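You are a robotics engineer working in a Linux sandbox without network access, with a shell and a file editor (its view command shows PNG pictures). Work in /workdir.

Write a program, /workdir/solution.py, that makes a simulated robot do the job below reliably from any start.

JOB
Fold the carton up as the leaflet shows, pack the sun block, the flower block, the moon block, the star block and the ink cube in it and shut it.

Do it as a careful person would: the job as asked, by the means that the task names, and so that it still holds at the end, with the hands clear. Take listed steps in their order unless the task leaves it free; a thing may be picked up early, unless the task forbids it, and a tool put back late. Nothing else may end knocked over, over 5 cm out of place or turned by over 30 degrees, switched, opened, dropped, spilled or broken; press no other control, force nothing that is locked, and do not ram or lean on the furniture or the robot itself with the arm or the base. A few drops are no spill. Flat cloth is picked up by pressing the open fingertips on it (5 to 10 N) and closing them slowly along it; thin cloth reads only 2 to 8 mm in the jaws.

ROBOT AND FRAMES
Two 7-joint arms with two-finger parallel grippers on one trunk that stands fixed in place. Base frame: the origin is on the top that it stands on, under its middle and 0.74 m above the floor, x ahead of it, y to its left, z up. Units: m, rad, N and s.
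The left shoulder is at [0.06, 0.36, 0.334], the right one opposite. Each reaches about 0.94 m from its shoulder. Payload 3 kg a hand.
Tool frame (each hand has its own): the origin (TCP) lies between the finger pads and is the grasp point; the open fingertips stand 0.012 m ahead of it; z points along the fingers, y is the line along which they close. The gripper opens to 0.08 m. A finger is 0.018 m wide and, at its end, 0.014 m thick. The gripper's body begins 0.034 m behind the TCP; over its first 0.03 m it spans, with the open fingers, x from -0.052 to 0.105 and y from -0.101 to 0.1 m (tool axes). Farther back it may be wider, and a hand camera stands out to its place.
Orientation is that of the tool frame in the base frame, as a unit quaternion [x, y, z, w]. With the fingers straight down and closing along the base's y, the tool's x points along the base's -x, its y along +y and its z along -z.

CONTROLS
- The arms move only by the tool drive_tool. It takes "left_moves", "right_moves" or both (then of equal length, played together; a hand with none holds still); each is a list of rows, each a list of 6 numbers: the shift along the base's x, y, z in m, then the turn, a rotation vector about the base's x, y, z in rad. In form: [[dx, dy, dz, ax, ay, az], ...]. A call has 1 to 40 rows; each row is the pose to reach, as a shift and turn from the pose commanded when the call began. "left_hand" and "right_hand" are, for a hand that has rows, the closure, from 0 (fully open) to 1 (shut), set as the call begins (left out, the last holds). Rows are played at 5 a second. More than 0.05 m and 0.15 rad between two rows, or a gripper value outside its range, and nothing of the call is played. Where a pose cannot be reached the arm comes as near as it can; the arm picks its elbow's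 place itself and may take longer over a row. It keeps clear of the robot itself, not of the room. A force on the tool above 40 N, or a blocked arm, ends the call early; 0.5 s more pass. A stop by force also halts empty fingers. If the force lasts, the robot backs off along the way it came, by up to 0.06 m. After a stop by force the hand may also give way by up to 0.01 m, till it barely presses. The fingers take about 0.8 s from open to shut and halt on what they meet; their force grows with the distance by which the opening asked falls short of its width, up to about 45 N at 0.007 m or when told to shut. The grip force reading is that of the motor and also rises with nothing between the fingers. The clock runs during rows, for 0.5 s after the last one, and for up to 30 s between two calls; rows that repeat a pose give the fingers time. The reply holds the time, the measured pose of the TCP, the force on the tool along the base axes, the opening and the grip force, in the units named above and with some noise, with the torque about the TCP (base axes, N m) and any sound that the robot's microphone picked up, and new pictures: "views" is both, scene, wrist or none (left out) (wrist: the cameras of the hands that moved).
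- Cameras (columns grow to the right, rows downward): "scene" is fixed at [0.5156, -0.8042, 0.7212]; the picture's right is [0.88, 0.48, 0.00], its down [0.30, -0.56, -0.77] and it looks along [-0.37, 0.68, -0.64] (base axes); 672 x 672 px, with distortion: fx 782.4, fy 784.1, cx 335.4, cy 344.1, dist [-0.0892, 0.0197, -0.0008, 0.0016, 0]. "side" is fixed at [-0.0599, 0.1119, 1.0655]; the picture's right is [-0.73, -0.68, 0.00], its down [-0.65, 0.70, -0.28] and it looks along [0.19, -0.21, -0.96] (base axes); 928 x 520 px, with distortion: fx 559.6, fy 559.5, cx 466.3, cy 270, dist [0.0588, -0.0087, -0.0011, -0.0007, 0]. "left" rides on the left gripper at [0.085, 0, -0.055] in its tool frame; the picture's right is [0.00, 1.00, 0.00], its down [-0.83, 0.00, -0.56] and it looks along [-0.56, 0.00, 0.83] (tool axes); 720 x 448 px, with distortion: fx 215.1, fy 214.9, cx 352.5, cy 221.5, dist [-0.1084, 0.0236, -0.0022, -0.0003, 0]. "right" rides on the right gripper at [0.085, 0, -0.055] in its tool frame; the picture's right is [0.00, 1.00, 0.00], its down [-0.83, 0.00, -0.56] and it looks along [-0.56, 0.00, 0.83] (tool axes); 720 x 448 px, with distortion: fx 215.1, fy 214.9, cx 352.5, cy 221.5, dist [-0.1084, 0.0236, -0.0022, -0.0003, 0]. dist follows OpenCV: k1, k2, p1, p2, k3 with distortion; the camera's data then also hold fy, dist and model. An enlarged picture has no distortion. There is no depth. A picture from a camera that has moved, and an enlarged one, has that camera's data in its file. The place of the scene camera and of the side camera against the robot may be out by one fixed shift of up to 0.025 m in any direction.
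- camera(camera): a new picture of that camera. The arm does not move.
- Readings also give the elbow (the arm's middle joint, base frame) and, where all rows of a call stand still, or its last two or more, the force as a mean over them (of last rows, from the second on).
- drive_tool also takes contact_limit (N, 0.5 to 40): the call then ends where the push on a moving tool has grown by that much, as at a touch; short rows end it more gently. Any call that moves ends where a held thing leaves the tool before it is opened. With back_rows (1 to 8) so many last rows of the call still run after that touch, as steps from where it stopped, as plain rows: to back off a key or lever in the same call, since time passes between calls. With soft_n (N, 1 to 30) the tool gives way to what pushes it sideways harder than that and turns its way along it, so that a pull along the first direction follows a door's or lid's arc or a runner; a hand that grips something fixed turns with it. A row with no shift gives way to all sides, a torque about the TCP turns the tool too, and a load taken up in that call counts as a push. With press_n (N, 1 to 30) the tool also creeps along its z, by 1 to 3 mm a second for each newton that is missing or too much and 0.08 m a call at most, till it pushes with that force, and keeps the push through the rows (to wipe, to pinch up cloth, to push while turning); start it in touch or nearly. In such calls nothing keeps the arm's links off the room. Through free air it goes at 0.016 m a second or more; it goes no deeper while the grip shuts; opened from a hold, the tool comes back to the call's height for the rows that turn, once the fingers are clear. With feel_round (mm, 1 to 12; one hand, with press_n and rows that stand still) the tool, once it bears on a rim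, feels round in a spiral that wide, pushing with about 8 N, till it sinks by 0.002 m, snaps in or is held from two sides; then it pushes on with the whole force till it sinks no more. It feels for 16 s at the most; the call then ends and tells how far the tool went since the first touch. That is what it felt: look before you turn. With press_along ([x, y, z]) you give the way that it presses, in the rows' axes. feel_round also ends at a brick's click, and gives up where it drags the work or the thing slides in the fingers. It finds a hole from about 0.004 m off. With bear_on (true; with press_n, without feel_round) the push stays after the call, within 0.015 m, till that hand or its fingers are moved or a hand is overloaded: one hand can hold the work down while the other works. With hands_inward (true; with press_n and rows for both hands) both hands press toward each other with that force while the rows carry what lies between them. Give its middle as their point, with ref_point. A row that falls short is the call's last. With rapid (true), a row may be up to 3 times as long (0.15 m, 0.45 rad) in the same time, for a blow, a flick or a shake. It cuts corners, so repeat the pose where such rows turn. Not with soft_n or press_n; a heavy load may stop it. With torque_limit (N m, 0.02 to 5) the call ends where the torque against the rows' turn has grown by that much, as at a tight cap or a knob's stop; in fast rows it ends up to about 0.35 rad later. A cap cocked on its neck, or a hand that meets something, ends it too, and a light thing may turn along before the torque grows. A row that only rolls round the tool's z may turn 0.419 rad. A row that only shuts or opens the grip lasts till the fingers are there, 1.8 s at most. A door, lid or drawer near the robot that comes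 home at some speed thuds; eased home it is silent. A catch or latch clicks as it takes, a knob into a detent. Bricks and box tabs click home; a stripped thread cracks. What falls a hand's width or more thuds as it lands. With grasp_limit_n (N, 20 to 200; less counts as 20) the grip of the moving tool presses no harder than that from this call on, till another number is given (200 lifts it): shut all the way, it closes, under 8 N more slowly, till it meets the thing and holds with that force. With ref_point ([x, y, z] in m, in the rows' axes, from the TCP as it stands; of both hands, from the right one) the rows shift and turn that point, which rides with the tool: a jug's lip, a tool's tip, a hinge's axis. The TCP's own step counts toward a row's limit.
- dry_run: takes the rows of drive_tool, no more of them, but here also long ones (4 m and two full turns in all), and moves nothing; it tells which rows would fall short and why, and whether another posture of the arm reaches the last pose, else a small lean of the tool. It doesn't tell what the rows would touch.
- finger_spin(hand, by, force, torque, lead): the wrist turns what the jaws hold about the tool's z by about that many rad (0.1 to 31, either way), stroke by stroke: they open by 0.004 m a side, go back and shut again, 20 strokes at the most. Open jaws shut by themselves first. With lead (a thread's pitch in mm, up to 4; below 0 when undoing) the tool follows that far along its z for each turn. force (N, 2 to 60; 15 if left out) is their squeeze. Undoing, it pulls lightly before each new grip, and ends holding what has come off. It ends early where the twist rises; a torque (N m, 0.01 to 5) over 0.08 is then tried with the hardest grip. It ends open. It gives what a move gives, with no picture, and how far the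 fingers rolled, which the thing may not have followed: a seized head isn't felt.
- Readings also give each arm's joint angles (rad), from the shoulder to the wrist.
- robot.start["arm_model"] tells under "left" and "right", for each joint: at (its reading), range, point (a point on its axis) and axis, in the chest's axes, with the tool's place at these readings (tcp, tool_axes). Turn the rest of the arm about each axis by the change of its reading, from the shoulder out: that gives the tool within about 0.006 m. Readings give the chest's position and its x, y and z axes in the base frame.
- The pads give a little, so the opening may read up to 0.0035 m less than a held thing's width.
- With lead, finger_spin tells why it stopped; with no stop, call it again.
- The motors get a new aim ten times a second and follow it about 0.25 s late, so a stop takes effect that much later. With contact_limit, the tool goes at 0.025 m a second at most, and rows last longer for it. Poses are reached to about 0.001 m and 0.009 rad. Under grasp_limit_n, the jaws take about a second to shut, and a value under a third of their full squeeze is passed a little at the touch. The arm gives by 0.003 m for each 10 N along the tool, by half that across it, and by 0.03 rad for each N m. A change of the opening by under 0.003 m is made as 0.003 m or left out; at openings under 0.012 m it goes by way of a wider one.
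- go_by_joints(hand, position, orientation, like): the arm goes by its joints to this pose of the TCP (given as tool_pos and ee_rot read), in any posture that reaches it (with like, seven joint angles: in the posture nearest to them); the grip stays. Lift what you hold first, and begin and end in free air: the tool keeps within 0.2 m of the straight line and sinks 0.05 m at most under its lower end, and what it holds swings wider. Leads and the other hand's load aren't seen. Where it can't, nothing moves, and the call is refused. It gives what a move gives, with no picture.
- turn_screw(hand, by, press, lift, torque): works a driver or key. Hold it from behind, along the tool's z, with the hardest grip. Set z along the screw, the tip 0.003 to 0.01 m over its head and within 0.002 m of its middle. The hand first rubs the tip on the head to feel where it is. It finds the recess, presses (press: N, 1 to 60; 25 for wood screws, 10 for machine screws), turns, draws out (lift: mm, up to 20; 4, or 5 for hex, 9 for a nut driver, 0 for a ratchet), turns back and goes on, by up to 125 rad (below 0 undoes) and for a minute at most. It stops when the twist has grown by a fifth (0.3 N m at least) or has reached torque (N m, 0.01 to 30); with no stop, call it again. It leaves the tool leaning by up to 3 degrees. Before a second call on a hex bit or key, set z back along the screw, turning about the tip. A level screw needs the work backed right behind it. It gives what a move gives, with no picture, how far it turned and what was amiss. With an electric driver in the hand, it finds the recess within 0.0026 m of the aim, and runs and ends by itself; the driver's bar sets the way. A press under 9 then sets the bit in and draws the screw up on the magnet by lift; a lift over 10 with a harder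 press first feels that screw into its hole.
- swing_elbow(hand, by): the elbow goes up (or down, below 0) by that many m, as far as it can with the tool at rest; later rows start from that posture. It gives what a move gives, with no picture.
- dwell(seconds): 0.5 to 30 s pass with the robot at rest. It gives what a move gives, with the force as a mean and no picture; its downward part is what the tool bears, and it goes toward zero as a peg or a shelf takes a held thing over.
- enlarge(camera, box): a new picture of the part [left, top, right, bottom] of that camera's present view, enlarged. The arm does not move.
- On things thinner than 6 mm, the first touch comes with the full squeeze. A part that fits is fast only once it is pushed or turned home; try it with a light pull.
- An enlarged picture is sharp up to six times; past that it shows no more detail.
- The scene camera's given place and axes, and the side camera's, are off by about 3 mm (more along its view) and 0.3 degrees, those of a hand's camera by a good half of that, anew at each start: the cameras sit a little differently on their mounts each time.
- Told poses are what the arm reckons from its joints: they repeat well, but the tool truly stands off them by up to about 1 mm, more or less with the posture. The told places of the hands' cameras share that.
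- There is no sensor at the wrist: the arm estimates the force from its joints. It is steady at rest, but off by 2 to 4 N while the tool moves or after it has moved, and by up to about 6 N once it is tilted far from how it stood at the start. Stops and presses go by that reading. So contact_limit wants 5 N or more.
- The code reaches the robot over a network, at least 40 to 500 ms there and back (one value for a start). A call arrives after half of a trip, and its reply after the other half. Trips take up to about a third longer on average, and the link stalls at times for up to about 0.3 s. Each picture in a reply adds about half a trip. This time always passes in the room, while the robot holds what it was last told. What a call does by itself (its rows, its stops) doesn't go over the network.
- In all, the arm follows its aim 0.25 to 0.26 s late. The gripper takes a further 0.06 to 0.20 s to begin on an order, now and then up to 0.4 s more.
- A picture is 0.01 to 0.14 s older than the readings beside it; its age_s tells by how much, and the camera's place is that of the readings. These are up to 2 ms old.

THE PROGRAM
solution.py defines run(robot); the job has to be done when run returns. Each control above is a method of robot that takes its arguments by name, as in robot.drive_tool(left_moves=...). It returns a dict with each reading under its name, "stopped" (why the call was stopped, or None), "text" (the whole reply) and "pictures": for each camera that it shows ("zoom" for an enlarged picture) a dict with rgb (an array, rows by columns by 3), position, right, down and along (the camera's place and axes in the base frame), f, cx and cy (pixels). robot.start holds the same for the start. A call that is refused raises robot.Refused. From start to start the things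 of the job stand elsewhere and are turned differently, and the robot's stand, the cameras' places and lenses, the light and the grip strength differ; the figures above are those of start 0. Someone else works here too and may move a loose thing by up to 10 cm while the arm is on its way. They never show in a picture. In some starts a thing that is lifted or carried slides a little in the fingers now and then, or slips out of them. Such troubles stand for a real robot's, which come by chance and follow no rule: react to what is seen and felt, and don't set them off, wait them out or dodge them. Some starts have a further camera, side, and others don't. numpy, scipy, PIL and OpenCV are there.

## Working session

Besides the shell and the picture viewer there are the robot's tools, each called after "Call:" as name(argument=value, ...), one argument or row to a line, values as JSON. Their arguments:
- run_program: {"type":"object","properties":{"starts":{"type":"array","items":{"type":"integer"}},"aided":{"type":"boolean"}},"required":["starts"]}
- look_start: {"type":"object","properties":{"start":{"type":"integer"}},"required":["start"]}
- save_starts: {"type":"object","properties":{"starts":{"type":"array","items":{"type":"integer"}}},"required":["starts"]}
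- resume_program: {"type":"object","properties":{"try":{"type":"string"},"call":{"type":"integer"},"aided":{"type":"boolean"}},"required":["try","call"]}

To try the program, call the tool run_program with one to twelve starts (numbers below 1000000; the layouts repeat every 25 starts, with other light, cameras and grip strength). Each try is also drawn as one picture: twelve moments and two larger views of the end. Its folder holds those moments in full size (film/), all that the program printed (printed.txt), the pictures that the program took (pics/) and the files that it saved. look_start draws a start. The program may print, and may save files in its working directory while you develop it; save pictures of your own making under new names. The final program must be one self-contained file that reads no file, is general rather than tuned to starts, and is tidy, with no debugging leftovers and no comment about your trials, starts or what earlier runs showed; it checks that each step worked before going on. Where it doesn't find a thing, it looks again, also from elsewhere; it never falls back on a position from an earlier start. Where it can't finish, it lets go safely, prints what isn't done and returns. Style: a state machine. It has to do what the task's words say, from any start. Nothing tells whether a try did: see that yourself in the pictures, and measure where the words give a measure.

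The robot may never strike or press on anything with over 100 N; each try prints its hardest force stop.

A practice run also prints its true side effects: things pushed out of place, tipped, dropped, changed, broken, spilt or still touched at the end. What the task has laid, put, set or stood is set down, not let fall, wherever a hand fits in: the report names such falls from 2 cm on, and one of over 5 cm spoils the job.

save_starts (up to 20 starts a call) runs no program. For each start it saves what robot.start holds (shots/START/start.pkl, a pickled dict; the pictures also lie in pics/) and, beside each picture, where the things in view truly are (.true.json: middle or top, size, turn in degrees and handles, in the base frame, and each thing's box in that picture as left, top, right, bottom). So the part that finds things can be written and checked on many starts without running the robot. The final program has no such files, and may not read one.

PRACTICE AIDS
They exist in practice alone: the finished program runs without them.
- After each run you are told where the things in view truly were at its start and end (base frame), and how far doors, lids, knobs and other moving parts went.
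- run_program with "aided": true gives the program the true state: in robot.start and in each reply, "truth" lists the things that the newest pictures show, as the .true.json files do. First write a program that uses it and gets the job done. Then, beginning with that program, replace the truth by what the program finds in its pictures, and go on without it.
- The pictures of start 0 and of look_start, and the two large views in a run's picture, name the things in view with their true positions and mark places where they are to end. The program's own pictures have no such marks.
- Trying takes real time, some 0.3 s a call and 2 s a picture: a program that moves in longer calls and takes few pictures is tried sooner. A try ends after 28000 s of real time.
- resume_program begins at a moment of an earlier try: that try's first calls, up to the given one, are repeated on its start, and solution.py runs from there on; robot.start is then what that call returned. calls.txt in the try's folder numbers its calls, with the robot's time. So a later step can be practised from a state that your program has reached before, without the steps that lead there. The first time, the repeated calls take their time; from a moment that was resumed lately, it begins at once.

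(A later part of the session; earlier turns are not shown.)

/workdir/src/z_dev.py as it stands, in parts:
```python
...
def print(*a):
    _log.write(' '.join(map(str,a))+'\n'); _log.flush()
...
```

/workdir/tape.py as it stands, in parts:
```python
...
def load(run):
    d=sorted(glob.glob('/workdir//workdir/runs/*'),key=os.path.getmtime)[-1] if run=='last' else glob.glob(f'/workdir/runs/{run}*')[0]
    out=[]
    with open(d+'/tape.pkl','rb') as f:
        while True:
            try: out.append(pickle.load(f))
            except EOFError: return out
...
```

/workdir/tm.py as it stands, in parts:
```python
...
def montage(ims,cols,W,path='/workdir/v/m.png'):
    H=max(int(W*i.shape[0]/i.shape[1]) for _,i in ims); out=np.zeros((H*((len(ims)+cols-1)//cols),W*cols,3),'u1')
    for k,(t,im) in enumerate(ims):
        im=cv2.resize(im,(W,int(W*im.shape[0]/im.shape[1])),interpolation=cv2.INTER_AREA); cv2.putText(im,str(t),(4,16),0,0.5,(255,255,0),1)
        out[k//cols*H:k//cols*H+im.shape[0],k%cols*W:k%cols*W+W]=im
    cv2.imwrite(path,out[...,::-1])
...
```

```bash
cd /workdir && cat src/d_steps.py src/e_job.py src/z_dev.py
```

```text
# ---------------------------------------------------------------- the job

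SIDES_PLACE = Place(252, -120, 180)
EARS_PLACE = {-1: Place(260, -40, 180), 1: Place(278, -12, 180)}
FRONT_PLACE = Place(262, -115, 180)
WINGS_PLACE = Place(252, 55, 180)
ROCK_PLACE = Place(255, -40, 185)
PACK_PLACE = Place(280, -50, 195)
TRAY_ASIDE = Place(180, 212, 0)
LEAFLET_ASIDE_X = 440.0
SPOTS = ((-28, -28), (28, -28), (-28, 8), (28, 8), (0, 44))
SIDE_HAND = {NEAR: "left", FAR: "right"}
CREASE_TIME = 10.0  # seconds for which a fold is held beyond its angle

Pair = namedtuple("Pair", "hinge length v opening lean overfold")
SIDE_PAIR = Pair(SIDE_HINGE, WALL, 20, 48, 0, 141)
WING_PAIR = Pair(WING_HINGE, WING, 200, 16, 4, 162)


class Hands:
    """The moves that fold and pack the carton. Each acts on the carton where it was last seen."""

    def __init__(self, arms, carton):
        self.arms = arms
        self.carton = carton

    def at(self, *args, **kwargs):
        return self.carton.place.tool(*args, **kwargs)

    def pinch(self, hand, least, most):
        if not least < self.arms.jaws(hand, 0) < most:
            raise Trouble("the fingers missed what they were to hold")

    # -- making room

    def slide_leaflet(self, now, goal):
        """Takes the leaflet by a top corner, so that the wrist keeps off what is behind it, and slides it."""
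        def grip(place):
            reach = LEAFLET_SLOPE - 25
            spot = place.point((reach * sin(LEAFLET_LEAN) + 2, LEAFLET_WIDTH / 2 - 28, reach * cos(LEAFLET_LEAN)))
            axes = place.axes @ turn((cos(LEAFLET_LEAN), 0, -sin(LEAFLET_LEAN)), -55) @ down(90, LEAFLET_LEAN, 0)
            return Pose(spot - TIP * axes[:, 2], axes)

        def clear(pose):
            back = pose.position - 55 * pose.axes[:, 2]
            return [Pose(back, pose.axes), Pose(back + [-60, 20, 70], pose.axes)]

        arms = self.arms
        beside, above = clear(grip(now))
        arms.arrive("left", above, 40)
        arms.go(left=beside)
        if not arms.go(left=grip(now), step=8, contact_limit=8):
            raise Trouble("the fingers met the leaflet too early")
        self.pinch("left", 0.3, 10)
        arms.go(left=grip(goal), step=6, swivel=2, hold=1, contact_limit=12)
        arms.jaws("left", 40)
        arms.go(left=clear(arms.aim["left"]), step=15)

    def slide_tray(self, now, goal, blocks):
        """Takes the tray by its rim, between the blocks, and slides it over the table."""
        taken = [now.local([block.x, block.y, 0])[:2] for block in blocks]
        along = max(range(-40, 100, 5), key=lambda u: min(
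            [45, *(np.linalg.norm(spot - [u, -TRAY[1] / 2 + 8]) for spot in taken)]) - abs(u - 30) / 20)

        def grip(place, z=5.5):
            return place.tool((along, -TRAY[1] / 2 + 1.5, z), 0)

        arms = self.arms
        arms.arrive("right", grip(now, 32), 18)
        if not arms.go(right=grip(now), step=5, contact_limit=6):
            raise Trouble("the fingers met something on the tray")
        self.pinch("right", 0.3, 10)
        arms.go(right=grip(goal), step=8, swivel=2, hold=1)
        arms.jaws("right", 18)

    def drag_blank(self, goal):
        """Presses on the flat blank and drags it to a place; the fingers creep on it, so they go a little farther."""
        now, arms = self.carton.place, self.arms
        spot = (-104, -55, 0)
        shift, twist = goal.point(spot) - now.point(spot), wrapped(goal.yaw - now.yaw)
        start = now.tool(spot, 0)
        arms.arrive("left", raised(start, 10), FULLY_OPEN)
        arms.go(left=raised(start, -3.5), step=2, hold=2)
        end = Pose(arms.aim["left"].position + 1.1 * shift, turn(UP, 1.15 * twist + np.clip(twist, -3, 3)) @ start.axes)
        arms.go(left=end, step=4, swivel=2, hold=2)
        arms.go(left=raised(end, 10), step=4)

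    def take_wall(self, v, lean=0, toward=None, z=32, posture=None):
        """Pinches the far wall with the right hand; returns the grip's pose as a function of place and height."""
        def grip(place, height=z, u=-SIDE_HINGE):
            return place.tool((u, v, height), 90, lean, toward)

        place, slant = self.carton.place, 35 * cos(self.carton.angle["far side"])
        self.arms.arrive("right", grip(place, 70, -SIDE_HINGE - slant), 30, posture)
        if not self.arms.go(right=grip(place, z, -SIDE_HINGE - slant), step=8, contact_limit=8):
            raise Trouble("a finger came down on the side wall")
        self.arms.move("right", grip(place), 0, hold=5)
        if not 0.3 < self.arms.opening("right") < 8:
            raise Trouble("the fingers missed the side wall")
        return grip

    def carry(self, goal):
        grip = self.take_wall(20)
        self.arms.go(right=grip(goal, 33), step=10, swivel=3, hold=1)
        self.carton.place = goal
        self.arms.jaws("right", 30)

    # -- side walls and lid wings

    def fold_pair(self, pair, goal=None):
        """Folds up two flaps that lie flat opposite each other, one hand at each."""
        arms, edge = self.arms, pair.hinge + pair.length
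        table = {NEAR: 0.0, FAR: 0.0}

        def finger(side, u, z, lean=0.0):
            return self.at((side * u, pair.v, z + table[side]), 0, lean, 0 if side == NEAR else 180, (-side * FINGER, 0))

        def both(points, step):
            arms.go(**{hand: [finger(side, *point) for point in points] for side, hand in SIDE_HAND.items()},
                    step=step, hold=1)

        def one(side, points, step):
            arms.move(SIDE_HAND[side], [finger(side, *point) for point in points], step=step, hold=1)

        def span():
            return np.linalg.norm(arms.pose("left").position - arms.pose("right").position)

        def on_edge(angle, bite, lean):
            reach = pair.length - bite
            return pair.hinge + reach * cos(angle) + 0.7 * sin(angle), max(0.5, reach * sin(angle) - 4.5), lean

        def under(angle, bite):
            return (pair.hinge + pair.length * cos(angle) + 1.5 * sin(angle) - bite,
                    min(pair.length - 9, pair.length * sin(angle) - 10), pair.lean)

        def over(angle):
            reach = pair.length - 10
            return (pair.hinge + reach * cos(angle) + 1.5 * sin(angle), 1.5 + reach * sin(angle) - 1.5 * cos(angle),
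                    np.interp(angle, [90, 140], [pair.lean, 15]))

        arms.arrive("left", finger(NEAR, 115, 125), pair.opening, "squeeze near")
        arms.arrive("right", finger(FAR, 135, 125), pair.opening, "squeeze far")
        both([(edge + 6, 35), (edge + 6, 6)], 25)
        both([(edge + 6, -2)], 2)
        table = {side: arms.pose(hand).position[2] - TIP for side, hand in SIDE_HAND.items()}

        # Between the fingers the edges centre the blank, and they rise with them.
        both([(edge + 6, 0.3, -3), (edge + 2, 0.3, -3), (edge, 0, -3), (edge - 2, -0.3, -3), (edge - 2, 6, -3)], 3)
        if goal:
            self.carton.place = goal
            arms.go(left=finger(NEAR, edge - 2, 6, -3), right=finger(FAR, edge - 2, 6, -3), step=8, swivel=2, hold=1)
        both([(edge - 2, 14, -3)], 3)
        flat = span()
        for bite in (6, 8, 10, 12, 13.5):
            both([(edge - bite, 14, -3)], 2)
            if flat - span() > 4:
                break
        else:
            both([(edge - 2, 10, -3), (edge + 6, 4, -3)], 3)
            raise Trouble("the flaps did not give at their creases")

        # Taken anew from lower down, both are creased halfway, so that a finger fits under each.
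        arms.wait(2)
        both([(edge - 4, 11, -3), (edge + 2, 7, -3), (edge + 4, 4, -3), (edge + 4, 0.5, -3)], 3)
        both([on_edge(*point) for point in ((8, 2, -3), (12, 4, -3), (18, 6, -3), (24, 6, -3),
                                            (30, 5, -2), (37, 5, 0), (45, 5, 2))], 3)
        arms.wait(2)
        both([on_edge(35, 4, 2), on_edge(28, 2, 2), on_edge(22, 0, 2), on_edge(20, -5, 2),
              (edge + 4, 4, 2), (edge - 2.5, 6, 2)], 5)

        # One after the other is folded well past upright, against the other hand.
        for side in (FAR, NEAR):
            one(side, [under(*point) for point in ((27, 3), (32, 4), (38, 4), (45, 3), (55, 2), (65, 2), (75, 2), (90, 2))], 5)
            one(side, [over(angle) for angle in np.linspace(105, pair.overfold, 6)], 7)
            arms.wait(CREASE_TIME)
            one(side, [over(angle) for angle in np.linspace(pair.overfold - 15, 95, 5)]
                + [(pair.hinge + 14, pair.length - 9, pair.lean)], 10)
            if side == FAR:
                one(side, [(pair.hinge + 14, 20, 10), (pair.hinge + 14, 8, 18), (pair.hinge + 3, 8, 18)], 7)
        arms.go(left=finger(NEAR, 100, 80), right=finger(FAR, 100, 80, 10))

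    # -- ears

    def ear_pose(self, side, end, angle, off=0.0, lift=0.0):
        """Shut fingers against the outside of an ear that stands at an angle; end is -1 in front and 1 behind."""
        along = np.array([-side * sin(angle), end * cos(angle), 0])
        outward = np.array([side * cos(angle), end * sin(angle), 0])
        azimuth = end * side * np.clip(angle, 0 if end > 0 else 12 if side == NEAR else 30, 180 if side == NEAR else 50)
        back = np.interp(angle, [0, 45, 90], (23, 17, 10) if end > 0 else (12, 6, 0)) if side == NEAR else 0
        lean = 4 * outward - back * along
        axes = down(azimuth, np.linalg.norm(lean), bearing(lean))
        corners = SHUT_FINGERS @ axes.T
        height = 20 - corners[:, 2].min()
        corners = corners[corners[:, 2] + height < 50]
        depth = corners @ outward
        contact = np.average(corners, 0, np.exp(-depth / 1.5))
        spot = [side * 82, end * 68, height + lift] + (40 - contact @ along) * along + (1.5 + off - depth.min()) * outward
        place = self.carton.place
        return Pose(place.point(spot), place.axes @ axes)

    def fold_ears(self, end, sides):
        """One hand folds the ears of one end while the other holds the blank down at the other end."""
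        arms = self.arms
        folder, holder = ("left", "right") if end < 0 else ("right", "left")
        spot, azimuth, posture = ((-38, 128), 90, "hold lid") if end < 0 else ((0, -140), -110, "hold front")
        arms.rest(folder)
        arms.arrive(holder, self.at((*spot, 8), azimuth), 56, posture)
        arms.move(holder, self.at((*spot, -3), azimuth), step=2, hold=1)
        for side in sides:
            def pose(angle, **more):
                return self.ear_pose(side, end, angle, **more)

            off = 14 + 75 * max(0.0, cos(self.carton.angle[SIDE_NAME[side]]) - 0.1) + (10 if side == NEAR and end > 0 else 0)
            arms.arrive(folder, pose(0, off=off, lift=42), 0, ears(end)[side] if side == NEAR else None)
            arms.move(folder, pose(0, off=off), step=15)
            arms.move(folder, [pose(angle) for angle in np.linspace(0, 156, 15)], step=10, hold=1)
            arms.wait(CREASE_TIME)
            arms.move(folder, [pose(angle) for angle in np.linspace(146, 80, 6)]
                      + [pose(75, off=4), pose(75, off=4, lift=42)], step=12)
        if end > 0:
            arms.go(right=[self.at((u, 50, z), 170, 15, 270)
                           for u, z in ((116, 64), (116, 38), (91, 38), (104, 38), (104, 64))], step=12)
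        arms.move(holder, raised(arms.aim[holder], 60))

    # -- front wall

    def fold_front(self):
        """Raises the front wall, rolls the inner wall over the ears and presses its tabs home."""
        arms = self.arms

        def under(angle, bite, lean):
            return self.at((-55, -FRONT_HINGE - FRONT_LENGTH * cos(angle) - 1.5 * sin(angle) + 12 * sin(lean) + bite,
                            1.5 + FRONT_LENGTH * sin(angle) - 12 * cos(lean)), -90, lean, -90, (-FINGER, 0))

        def on_inner_wall(u, angle):
            return u, -FRONT_HINGE + 42 * sin(angle) - 1.5 * cos(angle), 50 + 42 * cos(angle) + 1.5 * sin(angle)

        def creasing(angle):
            return self.at(on_inner_wall(-45, angle), -90, 3 + angle / 6, -90, (-FINGER, 0))

        # The right hand lifts the carton a little, so that a left finger gets under the front edge.
        grip = self.take_wall(44, 25, 90, posture="hold wall")
        place = self.carton.place = FRONT_PLACE
        arms.go(right=grip(place, 46), step=8, swivel=3, hold=1)
        arms.arrive("left", under(9, -14, 15), 0, "raise front")
        arms.go(left=under(9, 3.5, 15), step=3, hold=1)
        arms.go(left=[under(13, 4, 15), under(18, 4, 15)], right=[grip(place, 38), grip(place, 29.5)], step=3, hold=1)
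        arms.go(left=[under(*point) for point in ((25, 3, 15), (32, 3, 15), (40, 3, 15), (50, 2, 12), (60, 2, 8),
                                                  (70, 1, 5), (75, 1, 4), (80, 1, 3), (85, 1, 3), (90, 0, 3))], step=4, hold=1)
        arms.go(left=[creasing(angle) for angle in (5, 15, 30, 45, 60, 75, 90)], step=5, hold=1)
        arms.wait(5)
        arms.go(left=[creasing(angle) for angle in (70, 50, 30, 10)] + [under(angle, -3, 10) for angle in (80, 65, 50)], step=12)

        # The open left hand pushes the inner wall in with one finger, straddles both walls and shuts.
        gap = 46

        def straddle(v, z, y, lean=12):
            return self.at((10, v, z), 0, lean, -90, (0, -y))

        outside = gap / 2 + FINGER_END
        arms.go(left=raised(under(50, -20, 10), 30), right=grip(place, 31.5))
        arms.swing("left", straddle(-125, 110, outside, 0), "roll front")
        arms.move("left", straddle(-125, 85, outside, 6), gap)
        arms.go(left=[straddle(-108, 78, outside), straddle(-85, 87, outside)]
                + [straddle(*on_inner_wall(0, angle)[1:], outside) for angle in (15, 30, 45, 60, 75)], step=8, hold=1)
        arms.go(left=[straddle(-31, 54, gap / 2), straddle(-30, 44, gap / 2), straddle(-29.5, 30, gap / 2)], step=4, hold=1)
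        arms.move("right", grip(place, 33), 32, hold=3)
        arms.go(right=[self.at((-SIDE_HINGE, 60, 66), 90, 25, 90), self.at((-125, 90, 90), 90, 15, 90)])
        for gap, z in ((36, 25), (28, 21), (22, 17), (28, 11)):
            arms.move("left", straddle(-74.4, z, -gap / 2, 0), gap, step=5, hold=2)
        for _ in range(4):
            arms.move("left", straddle(-74.4, 12, -4.5, 0), 0, hold=4)
            if arms.opening("left") < 11:
                break
            arms.move("left", straddle(-72, 11, -12, 0), 28, hold=3)
        arms.move("left", straddle(-69, 14, 0, 0), 50, hold=3)
        arms.go(left=straddle(-69, 80, 0, 0))
        self.press_front()

    def press_front(self):
        self.arms.move("left", self.at((0, -68, 70), 0), 0, hold=3)
        self.arms.go(left=self.at((0, -68, 56), 0), step=10)
        self.arms.go(left=self.at((0, -68, 45), 0), step=1.5, hold=3)
        self.arms.go(left=self.at((0, -68, 70), 0))

    # -- back wall and lid flap

    def fold_back(self):
        """Creases the back wall by rocking the box back onto it, while the lid lies on the table."""
        arms = self.arms
        grip = self.take_wall(-33, 33, 270, 31, "rock")
        level, hinge = grip(ROCK_PLACE), ROCK_PLACE.point((0, BACK_HINGE, 1.5))

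        def rocked(angle):
            tilt = turn(ROCK_PLACE.axes[:, 0], -angle)
            return Pose(hinge + tilt @ (level.position - hinge), tilt @ level.axes)

        arms.go(right=[rocked(angle) for angle in np.linspace(0, 75, 12)], step=12, hold=2)
        arms.wait(CREASE_TIME)
        arms.go(right=[rocked(angle) for angle in np.linspace(68, 0, 11)], step=15, hold=2)
        arms.go(right=grip(PACK_PLACE), step=10, swivel=3, hold=1)
        self.carton.place = PACK_PLACE
        arms.jaws("right", 28)

    def fold_flap(self):
        """Takes the flap at the end of the raised lid and turns it about its crease."""
        arms = self.arms
        crease = self.carton.flap_crease()
        slope = self.carton.angle["back wall"] + self.carton.angle["lid"] + self.carton.angle["flap"]

        def grip(angle, reach=15):
            return self.at((-25, crease[1] + reach * cos(angle), crease[2] + reach * sin(angle)), 0, 90 - angle, 90)

        first, last = max(slope, 62), self.carton.angle["back wall"] + self.carton.angle["lid"] + 117
        arms.swing("right", grip(90, 90), "flap")
        arms.move("right", grip(first, 65), FULLY_OPEN)
        arms.go(right=grip(first), step=15)
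        self.pinch("right", 0.3, 8)
        arms.go(right=[grip(angle) for angle in np.linspace(first, last, 13)[1:]], swivel=5, hold=1)
        arms.wait(CREASE_TIME)
        arms.go(right=[grip(angle) for angle in np.linspace(last, last - 43, 5)[1:]], swivel=5, hold=1)
        arms.jaws("right", 56)
        arms.go(right=grip(last - 43, 70))

    # -- blocks

    def pack(self, block, spot):
        arms = self.arms
        grip = block.tool((0, 0, 11), 0, 12)
        arms.move("right", raised(grip, 24), 48)
        if not arms.go(right=grip, step=8, contact_limit=8):
            raise Trouble("a finger came down on a block")
        self.pinch("right", 15, 45)
        arms.go(right=[raised(grip, 58), self.at((*spot, 69), 90, 12)], step=20)
        if arms.opening("right") < 15:
            raise Trouble("a block slipped from the fingers")
        arms.go(right=self.at((*spot, 10.5), 90, 12), step=12, hold=1)
        arms.jaws("right", 38)
        arms.go(right=self.at((*spot, 85), 90, 12))

    # -- lid

    def shut(self):
        """The right hand brings the lid down; the left keeps the box from sliding and then tucks the flap in."""
        arms = self.arms

        def behind(angle, u, gap=0):
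            reach = WALL + LID
            return self.at((u, BACK_HINGE + reach * cos(angle) + 11 + gap, reach * sin(angle) - 16.5), 90)

        def on_lid(angle, reach=40, lean=10, u=-20):
            return self.at((u, BACK_HINGE - reach * cos(angle) + 1.5 * sin(angle), 50.4 + reach * sin(angle) + 1.5 * cos(angle)),
                           90, lean, 90, (-FINGER, 0))

        def stop(v, z):
            return self.at((-105, v, z), 270, 12, 270, (-FINGER, 0))

        def tuck(v, z, u=15):
            return self.at((u, v, z), 270, 8, 270, (-FINGER, 0))

        slope = self.carton.angle["back wall"]
        arms.arrive("right", self.at((-45, 100, 170), 90), 44, "lid")
        arms.go(right=[self.at((-45, 250, 160), 90), behind(slope, -40, 14)])
        arms.rest("left")
        arms.swing("left", stop(-60, 160), "stop")
        arms.move("left", stop(-82, 62), FULLY_OPEN)
        arms.go(left=[stop(-82, 22), stop(-74.5, 22)], step=10, hold=1)
        arms.go(right=[behind(angle, np.interp(angle, [60, 80], [-40, -30])) for angle in np.linspace(slope, 88, 7)], step=15, hold=1)
        arms.go(right=[on_lid(*point) for point in ((86, 115, 12, -30), (78, 105, 15, -30), (74, 88, 15, -30), (67, 84, 15, -30),
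                                                    (60, 78, 15, -25), (55, 60, 14), (53, 40, 12))], step=10, hold=1)
        arms.go(right=[on_lid(angle) for angle in (47, 42, 35, 30)], step=5, hold=1)
        arms.go(left=[stop(-92, 24), stop(-108, 67)], step=10, hold=1)
        arms.go(right=[on_lid(25), on_lid(20)], step=5, hold=1)
        arms.swing("left", tuck(-108, 70, -20), "tuck")
        arms.move("left", tuck(-95, 67), 64)
        arms.go(left=tuck(-58, 67), step=4, hold=1)
        arms.go(right=[on_lid(angle) for angle in (17, 14, 11)], left=[tuck(-59, z) for z in (63, 60, 58)], step=1.5, hold=1)
        arms.go(left=[tuck(-100, 66), tuck(-115, 80, -10)], step=10)
        arms.go(right=[on_lid(angle) for angle in (8, 4, 0)], step=2, hold=1)
        arms.wait(CREASE_TIME)
        arms.go(right=[on_lid(10), self.at((-25, 90, 120), 90)], step=10)

    def push_box(self, by):
        """Pushes the shut box toward the robot with open fingers against its far wall."""
        def fingers(u, z=15):
            return self.at((u, 0, z), 0, 15, 180, (FINGER, 0))

        wall = -SIDE_HINGE - 1.5
        self.arms.arrive("right", fingers(wall - 10, 70), FULLY_OPEN)
        self.arms.go(right=fingers(wall - 10), step=15)
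        self.arms.go(right=fingers(wall + by), step=6, hold=1)
        self.arms.go(right=[fingers(wall + by - 10), fingers(wall + by - 10, 70)], step=15)


SIDES = ("near side", "far side")
WINGS = ("near wing", "far wing")
FRONT = ("front wall", "wall top", "inner wall")


def ears(end):
    return {side: f"{SIDE_NAME[side][:-5]} {'front' if end < 0 else 'back'} ear" for side in (FAR, NEAR)}


class Job:
    """The state machine. A state looks first, and then either hands on to the next state or acts and looks again."""

    VISITS = Counter(place_blank=8, fold_ears=9, pack=14)

    def __init__(self, robot):
        self.arms = Arms(robot)
        self.carton = Carton()
        self.eyes = Eyes(self.arms, self.carton)
        self.hands = Hands(self.arms, self.carton)
        self.leaflet_home = self.tray_home = None

    def standing(self, names, least, most=180):
        return all(least < self.carton.angle[name] < most for name in names)

    def brought_to(self, place):
        """Tells whether the carton is at a work place, and carries it there if not."""
        if self.carton.place.near(place, 8, 3):
            return True
        self.arms.rest("left")
        self.hands.carry(place)
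        return False

    def survey(self):
        self.eyes.survey()
        return "clear_leaflet"

    def clear_leaflet(self):
        now = self.eyes.leaflet()
        self.leaflet_home = self.leaflet_home or now
        if now is None or now.x - LEAFLET_WIDTH / 2 * abs(sin(now.yaw)) > LEAFLET_ASIDE_X - 8:
            return "clear_tray"
        self.hands.slide_leaflet(now, Place(LEAFLET_ASIDE_X, now.y, 0))
        return "clear_leaflet"

    def clear_tray(self):
        now, blocks = self.eyes.tray()
        self.tray_home = self.tray_home or now
        if now.near(TRAY_ASIDE, 10, 4):
            return "place_blank"
        self.hands.slide_tray(now, TRAY_ASIDE, blocks)
        return "clear_tray"

    def place_blank(self):
        self.eyes.look(())
        if self.carton.place.near(SIDES_PLACE, 10, 4):
            return "fold_sides"
        self.hands.drag_blank(SIDES_PLACE)
        return "place_blank"

    def fold_sides(self):
        self.hands.fold_pair(SIDE_PAIR, SIDES_PLACE)
        self.eyes.look(SIDES)
        if not self.standing(SIDES, 65):
            raise Trouble("sides")
        return "fold_ears"

    def fold_ears(self):
        for end in (-1, 1):
            flat = [side for side, name in ears(end).items() if not self.standing([name], 72)]
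            if flat:
                if self.brought_to(EARS_PLACE[end]):
                    self.hands.fold_ears(end, flat)
                self.eyes.look([*SIDES, *ears(end).values()])
                return "fold_ears"
        return "fold_front"

    def fold_front(self):
        self.arms.rest("left")
        self.hands.fold_front()
        self.eyes.look([*SIDES, *FRONT])
        return "fold_wings"

    def fold_wings(self):
        if self.standing(WINGS, 80):
            return "fold_back"
        if self.brought_to(WINGS_PLACE):
            self.hands.fold_pair(WING_PAIR)
        self.eyes.look(WINGS)
        return "fold_wings"

    def fold_back(self):
        if self.standing(["back wall"], 20):
            return "fold_flap"
        if not self.brought_to(ROCK_PLACE):
            self.eyes.look(())
            return "fold_back"
        self.arms.park_left()
        self.hands.fold_back()
        self.eyes.look(["back wall"], "right")
        return "fold_back"

    def fold_flap(self):
        if self.standing(["flap"], 55):
            return "pack"
        self.hands.fold_flap()
        self.eyes.look(["back wall", "flap"], "right")
        return "fold_flap"

    def pack(self):
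        packed = self.eyes.packed()
        if len(packed) == 5:
            return "shut"
        block = self.eyes.next_block()
        self.hands.pack(block, SPOTS[len(packed)])
        return "pack"

    def shut(self):
        self.hands.shut()
        self.eyes.look(["back wall", "lid"])
        return "put_back"

    def put_back(self):
        self.arms.rest("left")
        self.hands.push_box(80)
        self.eyes.look(["lid"])
        return "return_tray"

    def return_tray(self):
        now, blocks = self.eyes.tray()
        if now.near(self.tray_home, 15, 6):
            return "return_leaflet"
        self.hands.slide_tray(now, self.tray_home, blocks)
        return "return_tray"

    def return_leaflet(self):
        now = self.leaflet_home and self.eyes.leaflet()
        if now is None or now.near(self.leaflet_home, 15, 6):
            self.arms.rest("right", "left")
            return None
        self.hands.slide_leaflet(now, self.leaflet_home)
        return "return_leaflet"


def run(robot):
    job = Job(robot)
    state, visits = "survey", Counter()
    while state:
        visits[state] += 1
        if visits[state] > (Job.VISITS[state] or 4):
            print("too often", state)
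            return
        print("STATE", state)
        state = getattr(job, state)()

# ---- practice only ----
import pickle as _pk, traceback as _tb, builtins as _bi
np.set_printoptions(precision=1,suppress=True,linewidth=200)
_log=open('log.txt','w'); _T={}; _tape=None
def print(*a):
    _log.write(' '.join(map(str,a))+'\n'); _log.flush()
def _mir(eyes,x,y,yaw): return Place(x,-y,-yaw) if eyes.arms.mirrored else Place(x,y,yaw)
def _truth(eyes,name):
    t=_T.get(name)
    if not t: return None
    x,y,yaw=t['centre'][0]*1000,t['centre'][1]*1000,t['yaw']
    if 'leaflet' in name: yaw=wrapped(yaw+90,180); x,y=x-96*cos(yaw),y-96*sin(yaw)
    if 'tray' in name: yaw=wrapped(yaw,180)
    return _mir(eyes,x,y,yaw)
def _truth_blocks(eyes): return [_truth(eyes,n) for n in _T if n.endswith(' block') or n=='ink cube']
def _truth_angles(mirrored):
    far,near=('right','left') if mirrored else ('left','right')
    N={'front wall':'front wall','wall top':'wall top','inner wall':'inner wall','back wall':'back wall','lid':'lid','lid flap':'flap'}
    for a,b in ((far,'far'),(near,'near')): N.update({a+' side':b+' side',a+' front ear':b+' front ear',a+' back ear':b+' back ear',a+' lid wing':b+' wing'})
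    return {b:_T['carton '+a]['now'] for a,b in N.items() if 'carton '+a in _T}
def _truth_place(mirrored):
    t=_T['carton']; x,y,yaw=t['centre'][0]*1000,t['centre'][1]*1000,t['yaw']
    return Place(x,-y,(180-yaw)%360) if mirrored else Place(x,y,yaw%360)
def _short(A): return ' '.join(f"{''.join(w[0] for w in n.split())}={a:.0f}" for n,a in A.items() if abs(a)>2)
def _truth_carton(eyes):
    A=_truth_angles(eyes.arms.mirrored)
    for n,a in A.items(): eyes.carton.angle[n]=a
    p=_truth_place(eyes.arms.mirrored); print('  truth',np.array(p),_short(A)); return p
def _peek(arms,cam='left'):
    arms.robot.camera(camera=cam); print('  peek',np.array(_truth_place(arms.mirrored)),round(_T['carton']['centre'][2]*1000),_short(_truth_angles(arms.mirrored)))
_inner=run
class _Tape:
    def __init__(s,robot):
        s._r=robot; s._n=0; s.Refused=robot.Refused; s._old=[]; s._f=open('tape.pkl','wb')
        if _RESUME:
            with open(_RESUME[0],'rb') as f: s._old=[_pk.load(f) for _ in range(_RESUME[1]+1)]
            s.start=s._unpack(s._old[0][2]); _pk.dump(s._old[0],s._f)
        else:
            s.start=robot.start; _pk.dump(('start',{},s._pack(robot.start)),s._f)
        s._note('start',{},s.start)
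    def _pack(s,o):
        o=dict(o)
        if o.get('pictures'): o['pictures']={k:{**c,'rgb':cv2.imencode('.png',c['rgb'])[1].tobytes()} for k,c in o['pictures'].items()}
        return o
    def _unpack(s,o):
        o=dict(o)
        if o.get('pictures'): o['pictures']={k:{**c,'rgb':cv2.imdecode(np.frombuffer(c['rgb'],'u1'),1)} for k,c in o['pictures'].items()}
        return o
    def _note(s,name,kw,o):
        for t in o.get('truth') or []: _T[t['name']]=t
        hs=[h for h in HANDS if h+'_moves' in kw or kw.get('hand')==h]; f=lambda a,k=1:','.join(f'{x*k:.0f}' for x in a)
        ex=[l for l in o.get('text','').split('\n') if 'heard' in l or 'out of reach' in l]
        print(f"#{s._n} {name[:5]}",*(f"{h[0]}={f(o[h+'_tool_pos'],1000)} F={f(o[h+'_wrist_force'])} op={o[h+'_opening']*1000:.0f}" for h in hs),*(['STOP',o['stopped'][:120]] if o.get('stopped') else []),*ex)
        return o
    def __getattr__(s,name):
        def call(**kw):
            s._n+=1
            if s._n<len(s._old):
                e=s._old[s._n]; _pk.dump(e,s._f); s._f.flush()
                if e[0]!=name: print('REPLAY MISMATCH',s._n,e[0],name); raise SystemExit
                for k in ('left_moves','right_moves'):
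                    if (k in kw)!=(k in e[1]) or k in kw and np.abs(np.array(kw[k][-1])-e[1][k][-1]).max()>3e-4: print('REPLAY DIFFERS',s._n,k)
                if s._n==len(s._old)-1: print('=== live from here')
                if 'refused' in e[2]: raise s.Refused(e[2]['refused'])
                return s._note(name,kw,s._unpack(e[2]))
            try: o=getattr(s._r,name)(**kw)
            except s.Refused as x:
                print(f'#{s._n} REFUSED',x); _pk.dump((name,kw,{'refused':str(x)}),s._f); s._f.flush(); raise
            _pk.dump((name,kw,s._pack(o)),s._f); s._f.flush(); return s._note(name,kw,o)
        return call
def run(robot):
    try: _inner(_Tape(robot))
    except SystemExit: pass
    except Exception: print(_tb.format_exc())
```

```bash
cd /workdir && cat tm.py tape.py lg fk sub.py dev/fake2.py; ls runs | tail -5; du -sh runs; df -h . | tail -1
```

```text
"tm.py RUN COLS W call,call,... [camera]: montage of a tape's pictures -> v/m.png"
import sys,cv2,numpy as np
from tape import load
def montage(ims,cols,W,path='/workdir/v/m.png'):
    H=max(int(W*i.shape[0]/i.shape[1]) for _,i in ims); out=np.zeros((H*((len(ims)+cols-1)//cols),W*cols,3),'u1')
    for k,(t,im) in enumerate(ims):
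        im=cv2.resize(im,(W,int(W*im.shape[0]/im.shape[1])),interpolation=cv2.INTER_AREA); cv2.putText(im,str(t),(4,16),0,0.5,(255,255,0),1)
        out[k//cols*H:k//cols*H+im.shape[0],k%cols*W:k%cols*W+W]=im
    cv2.imwrite(path,out[...,::-1])
if __name__=='__main__':
    T=load(sys.argv[1]); ims=[]
    for n in sys.argv[4].split(','):
        P=T[int(n)][2]['pictures']; c=P[sys.argv[5]] if len(sys.argv)>5 else list(P.values())[0]; ims.append((n,cv2.imdecode(np.frombuffer(c['rgb'],'u1'),1))); print(n,ims[-1][1].shape,round(c['f']),end='; ')
    montage(ims,int(sys.argv[2]),int(sys.argv[3]))
import pickle,sys,glob,os
def load(run):
    d=sorted(glob.glob('/workdir//workdir/runs/*'),key=os.path.getmtime)[-1] if run=='last' else glob.glob(f'/workdir/runs/{run}*')[0]
    out=[]
    with open(d+'/tape.pkl','rb') as f:
        while True:
            try: out.append(pickle.load(f))
            except EOFError: return out
if __name__=='__main__':
    T=load(sys.argv[1])
    for n in sys.argv[2:]: print(n,T[int(n)][0]); print(T[int(n)][2].get('text',T[int(n)][2])[:1500])
#!/bin/bash
# lg RUN [all] : states, truths and troubles of a run
f=$(ls -d /workdir/runs/$1*|tail -1); echo $f
if grep -q '=== live' $f/log.txt; then sed -n '/=== live/,$p' $f/log.txt; else cat $f/log.txt; fi | if [ -n "$2" ]; then sed -n "/^#$2 /,/^#$3 /p"; else awk '/^#/{n=$1; if($0~/STOP|REFUSED|reach|heard/)print; next} /^STATE/{if($2!=s)print n,$0; s=$2; next} {print n,$0}'; fi | grep -v "^#[0-9]*  *[~^]*$\|^#[0-9]*     " | cut -c1-220
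#!/bin/bash
cd /workdir; ./mk >/dev/null && python3 dev/fake2.py "$@"
def sub(f,*pairs):
    f='/workdir/'+f; s=open(f).read()
    for a,b in pairs:
        assert a in s,(f,a)
        s=s.replace(a,b)
    open(f,'w').write(s)
"kinematic stand-in for the robot and the world: checks the clearances of solution.py offline"
import sys,os,json,glob,pickle; sys.path.insert(0,'/workdir'); sys.path.insert(0,'/workdir/dev')
from fake import *
import fake
LIM=float(os.environ.get('LIM',20))/1000
class F2(Fake):
    state=''; board=None; basket=None
    def margins(s,moved):
        c=Fake.margins(s,moved)
        for h in moved:
            del c[h[0]+' leaf']; A=arm(h,s.q[h],s.w[h]); m=A[A[:,4]>=2]
            if s.board and not (s.gripping and h=='left'):
                Q=s.board.local(m[:,:3]*1000)/1000; c[h[0]+' leaf']=(leaf(Q,m[:,3],0,-0.21,0.21)+0.01,'')
            c[h[0]+' flip']=(0.02+(1.3-abs(s.q[h][4]))*0.03,'')
            c[h[0]+' window']=((np.where((m[:,1]-m[:,3]<-0.3)|(m[:,2]-m[:,3]<0.16),0.64,0.77)-m[:,0]-m[:,3]).min(),'')
            if s.basket:
                d=np.maximum(np.abs(m[:,:3]-[0.478,s.basket,0])-[0.11,0.145,0.085],0); c[h[0]+' basket']=((np.linalg.norm(d,axis=1)-m[:,3]).min(),'')
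        return c
    def report(s,cs,moved,what):
        bad=[]
        for k in cs[0]:
            i=int(np.argmin([c[k][0] for c in cs])); d,x=cs[i][k]
            if d<LIM: bad.append(f'{k} {d*1000:.0f}{x}@{i}/{len(cs)}')
        if bad or '-v' in sys.argv: print(s.n,s.state,what,' '.join(f'{h[0]}={np.round(s.tcp(h)[0]*1000).astype(int).tolist()} q={toj("right",s.q[h]).round(1).tolist()}' for h in moved).replace(', ',','),'|','; '.join(bad))
    def solve(s,h,p,R):
        s.line.append((s.n,s.state,h,p,R,s.w[h],False)); return Fake.solve(s,h,p,R)
    def go_by_joints(s,hand,position,orientation,like=None):
        o=Fake.go_by_joints(s,hand,position,orientation,like); s.line.append((s.n,s.state,hand,*s.tcp(hand),s.w[hand],s.q[hand].copy())); return o
    def reply(s,text=''):
        o=Fake.reply(s,text)
        for h in s.q: o[h+'_opening']=max(o[h+'_opening'],0.028 if s.state=='pack' else 0.003)
        return o
def main(start):
    src=open('/workdir/solution.py').read(); os.makedirs('/tmp/fk',exist_ok=True); os.chdir('/tmp/fk'); g={}; exec(compile(src,'solution.py','exec'),g)
    P=g['Place']; T={}
    for f in glob.glob(f'/workdir/shots/{start}/pics/*.true.json'):
        for t in json.load(open(f))['things']: T[t['name']]=t
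    o=pickle.load(open(f'/workdir/shots/{start}/start.pkl','rb')); R=F2(o,0); R.gripping=False; R.line=[]
    g['_T'].update(T)
    class E: pass
    e=E(); e.arms=E(); e.arms.mirrored=mir=abs(T['carton']['yaw'])<90
    W=dict(carton=g['_truth_place'](mir),leaflet=g['_truth'](e,'box folding leaflet'),packed=[]); ink=g['_truth'](e,'ink cube'); W['tray']=ink._replace(yaw=g['wrapped'](ink.yaw,90))
    R.board=W['leaflet']; R.basket=T['blue basket']['centre'][1] if 'blue basket' in T and not mir else None
    def blocks(): return [P(*W['tray'].point((u,0,0))[:2],W['tray'].yaw) for u in (-122,-61,0,61,122)[len(W['packed']):]]+W['packed']
    g['Arms'].picture=lambda *a,**k:None
    g['fake_world'](W,blocks) if 'fake_world' in g else None
    def tc(eyes): return W['carton']
    g['_truth_carton']=tc; g['_truth']=lambda e,n:W['tray' if 'tray' in n else 'leaflet']; g['_truth_blocks']=lambda e:blocks()
    H=g['Hands']
    def wrap(name,after):
        f=getattr(H,name)
        def w(self,*a,**k):
            old=R.state; R.state=name; R.gripping=name=='slide_leaflet'; r=f(self,*a,**k); W['carton']=self.carton.place; after(self,self.carton.angle,*a); R.state=old; R.gripping=False; return r
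        setattr(H,name,w)
    def setall(A,names,v):
        for n in names: A[n]=v
    def leaflet(s,A,n,goal): W['leaflet']=R.board=goal
    wrap('slide_leaflet',leaflet); wrap('slide_tray',lambda s,A,n,goal,b:W.update(tray=goal)); wrap('drag_blank',lambda s,A,goal:W.update(carton=goal))
    wrap('carry',lambda *a:0); wrap('fold_pair',lambda s,A,p,goal=None:setall(A,g['SIDES'] if p is g['SIDE_PAIR'] else g['WINGS'],84))
    wrap('fold_ears',lambda s,A,end,sides:setall(A,g['ears'](end).values(),88)); wrap('fold_front',lambda s,A:setall(A,g['FRONT']+g['SIDES'],90))
    wrap('fold_back',lambda s,A:setall(A,['back wall'],32)); wrap('fold_flap',lambda s,A:setall(A,['flap'],68))
    wrap('pack',lambda s,A,b,spot:W['packed'].append(P(*W['carton'].point((*spot,0))[:2],W['carton'].yaw))); wrap('shut',lambda s,A:setall(A,['back wall','lid'],90))
    wrap('push_box',lambda s,A,by:W.update(carton=W['carton']._replace(x=W['carton'].x-by)))
    g['_inner'](R); pickle.dump(R.line,open('/tmp/fk/line.pkl','wb')); print('end',start,R.n,'calls',round(R.t),'s')
for a in sys.argv[1:]:
    if a[0]!='-': main(int(a))
063_start7
064_start7
065_start7
066_start7
067_start7
1.5G	runs
/dev/vda        252G  3.1G   79G   4% /
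```

```bash
cd /workdir && cat truths.py; python3 - <<'E'
import json,glob
for s in range(25):
    f=glob.glob(f'shots/{s}/pics/*scene*.true.json')
    T={}
    for g in glob.glob(f'shots/{s}/pics/*.true.json'):
        d=json.load(open(g))
        d=d if isinstance(d,list) else d.get('things',d)
        for t in d: T[t['name']]=t
    def p(n):
        t=T.get(n); 
        return '-' if not t else f"({t['centre'][0]*1000:.0f},{t['centre'][1]*1000:.0f},{t['yaw']:.0f})"
    print(s,p('carton'),p('order tray'),p('box folding leaflet'),len(glob.glob(f'shots/{s}/pics/*side.png')))
E
```

```text
import json,glob,pickle,sys
for s in sorted(int(x.split('/')[1]) for x in glob.glob('shots/*')):
    T={}
    for f in glob.glob(f'shots/{s}/pics/*.true.json'):
        for t in json.load(open(f))['things']: T[t['name']]=t
    d=pickle.load(open(f'shots/{s}/start.pkl','rb'))
    print(s, list(d['pictures']), d['left_tool_pos'], d['right_tool_pos'])
    for n in ['carton','carton inside','sun block','star block','box folding leaflet','blue basket']:
        if n in T: t=T[n]; print('   ',n,t.get('centre',t.get('top')),t['size'],t['yaw'])
    print('    ',[n for n in T if n not in ['carton','carton inside','sun block','star block','box folding leaflet','blue basket']])
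0 (136,-174,165) - (461,-238,-96) 1
1 (144,151,-4) - - 1
2 (129,-153,-179) - (473,-155,-84) 1
3 (146,-139,166) - (452,-194,-101) 1
4 (123,-158,151) - (423,-196,-90) 1
5 (183,-108,-146) - (510,-51,-89) 1
6 (137,-119,174) - (421,-248,-88) 1
7 (107,-188,162) - (401,-256,-91) 1
8 (130,-146,172) - (400,-226,-95) 1
9 (191,-113,148) - (497,-111,-99) 1
10 (162,-109,-173) - (496,-122,-83) 1
11 (138,-196,-176) - (445,-177,-81) 1
12 (190,-155,172) - (500,-56,-84) 1
13 (116,-143,170) - (414,-175,-91) 1
14 (207,-119,167) - (519,-86,-91) 1
15 (161,-119,-171) - (524,-63,-91) 1
16 (134,-138,-179) - (423,-174,-96) 1
17 (150,-178,169) - (453,-193,-78) 1
18 (158,-137,147) - (419,-222,-96) 1
19 (179,-134,173) - (514,-87,-89) 1
20 (244,-93,-165) (162,153,-5) (515,-46,-88) 1
21 (152,-149,166) - (432,-184,-102) 1
22 (179,-177,-152) - (482,-206,-79) 1
23 (167,-91,160) - (462,-50,-87) 1
24 (169,130,15) - - 1
```

```bash
cd /workdir && python3 - <<'E'
import cv2,pickle
from tm import montage
ims=[]
for s in [0,1,2,3,4,5,6,7,8,9,10,11,12,13,14,15,16,17,18,19,20,21,22,23,24,25,26,50]:
    d=pickle.load(open(f'shots/{s}/start.pkl','rb'))
    ims.append((s,d['pictures']['scene']['rgb']))
montage(ims,7,280)
E
```

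```text
(no output)
```

View /workdir/v/m.png

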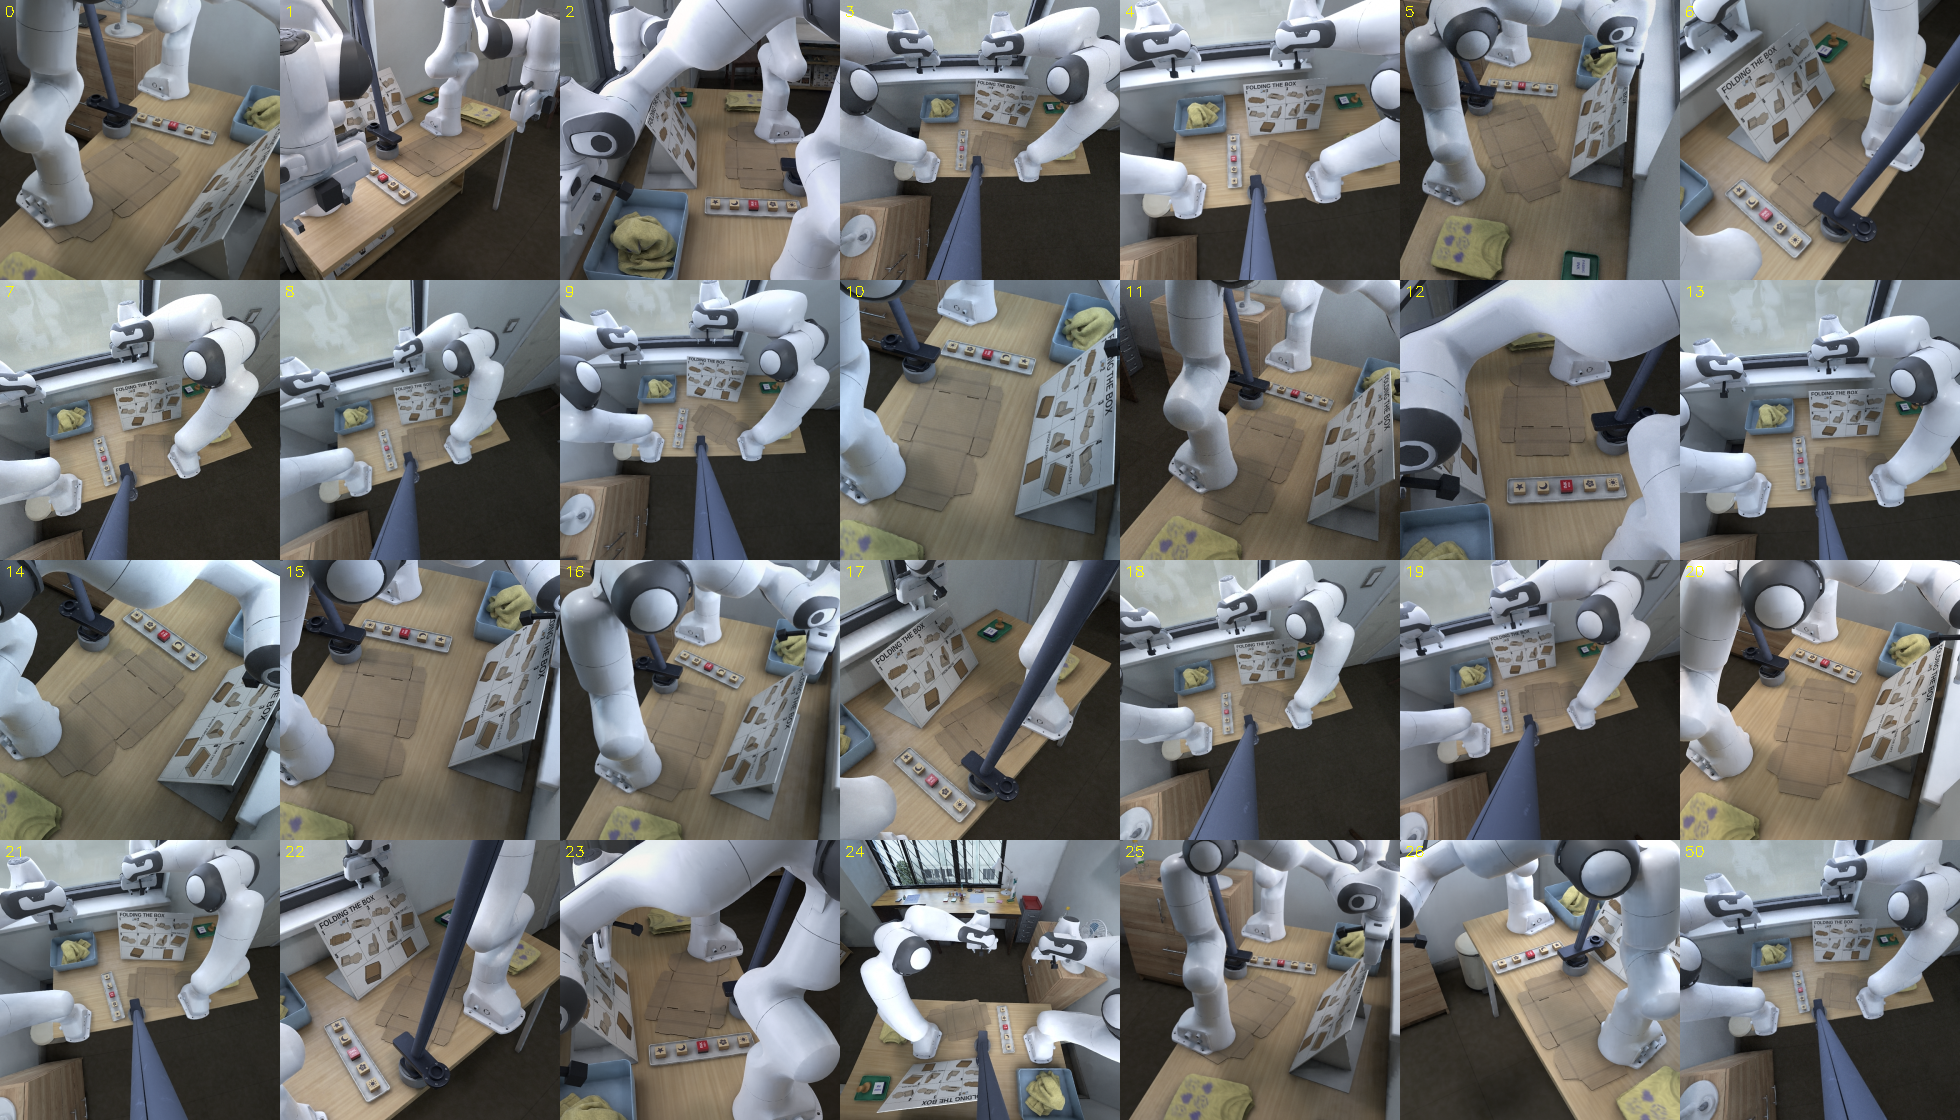

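Call:
save_starts(
  starts=[100,101,102,103,104,105,106,107,108,109,110,111,112,113,114,115,116,117,118,119],
)

```text
shots/100: start.pkl, pics/000_scene.true.json, pics/000_right.true.json, pics/000_left.true.json, pics/000_side.true.json
shots/101: start.pkl, pics/000_scene.true.json, pics/000_right.true.json, pics/000_left.true.json, pics/000_side.true.json
shots/102: start.pkl, pics/000_scene.true.json, pics/000_right.true.json, pics/000_left.true.json, pics/000_side.true.json
shots/103: start.pkl, pics/000_scene.true.json, pics/000_right.true.json, pics/000_left.true.json, pics/000_side.true.json
shots/104: start.pkl, pics/000_scene.true.json, pics/000_right.true.json, pics/000_left.true.json, pics/000_side.true.json
shots/105: start.pkl, pics/000_scene.true.json, pics/000_right.true.json, pics/000_left.true.json, pics/000_side.true.json
shots/106: start.pkl, pics/000_scene.true.json, pics/000_right.true.json, pics/000_left.true.json, pics/000_side.true.json
shots/107: start.pkl, pics/000_scene.true.json, pics/000_right.true.json, pics/000_left.true.json, pics/000_side.true.json
shots/108: start.pkl, pics/000_scene.true.json, pics/000_right.true.json, pics/000_left.true.json, pics/000_side.true.json
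shots/109: start.pkl, pics/000_scene.true.json, pics/000_right.true.json, pics/000_left.true.json, pics/000_side.true.json
shots/110: start.pkl, pics/000_scene.true.json, pics/000_right.true.json, pics/000_left.true.json, pics/000_side.true.json
shots/111: start.pkl, pics/000_scene.true.json, pics/000_right.true.json, pics/000_left.true.json, pics/000_side.true.json
shots/112: start.pkl, pics/000_scene.true.json, pics/000_right.true.json, pics/000_left.true.json, pics/000_side.true.json
shots/113: start.pkl, pics/000_scene.true.json, pics/000_right.true.json, pics/000_left.true.json, pics/000_side.true.json
shots/114: start.pkl, pics/000_scene.true.json, pics/000_right.true.json, pics/000_left.true.json, pics/000_side.true.json
shots/115: start.pkl, pics/000_scene.true.json, pics/000_right.true.json, pics/000_left.true.json, pics/000_side.true.json
shots/116: start.pkl, pics/000_scene.true.json, pics/000_right.true.json, pics/000_left.true.json, pics/000_side.true.json
shots/117: start.pkl, pics/000_scene.true.json, pics/000_right.true.json, pics/000_left.true.json, pics/000_side.true.json
shots/118: start.pkl, pics/000_scene.true.json, pics/000_right.true.json, pics/000_left.true.json, pics/000_side.true.json
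shots/119: start.pkl, pics/000_scene.true.json, pics/000_right.true.json, pics/000_left.true.json, pics/000_side.true.json
```

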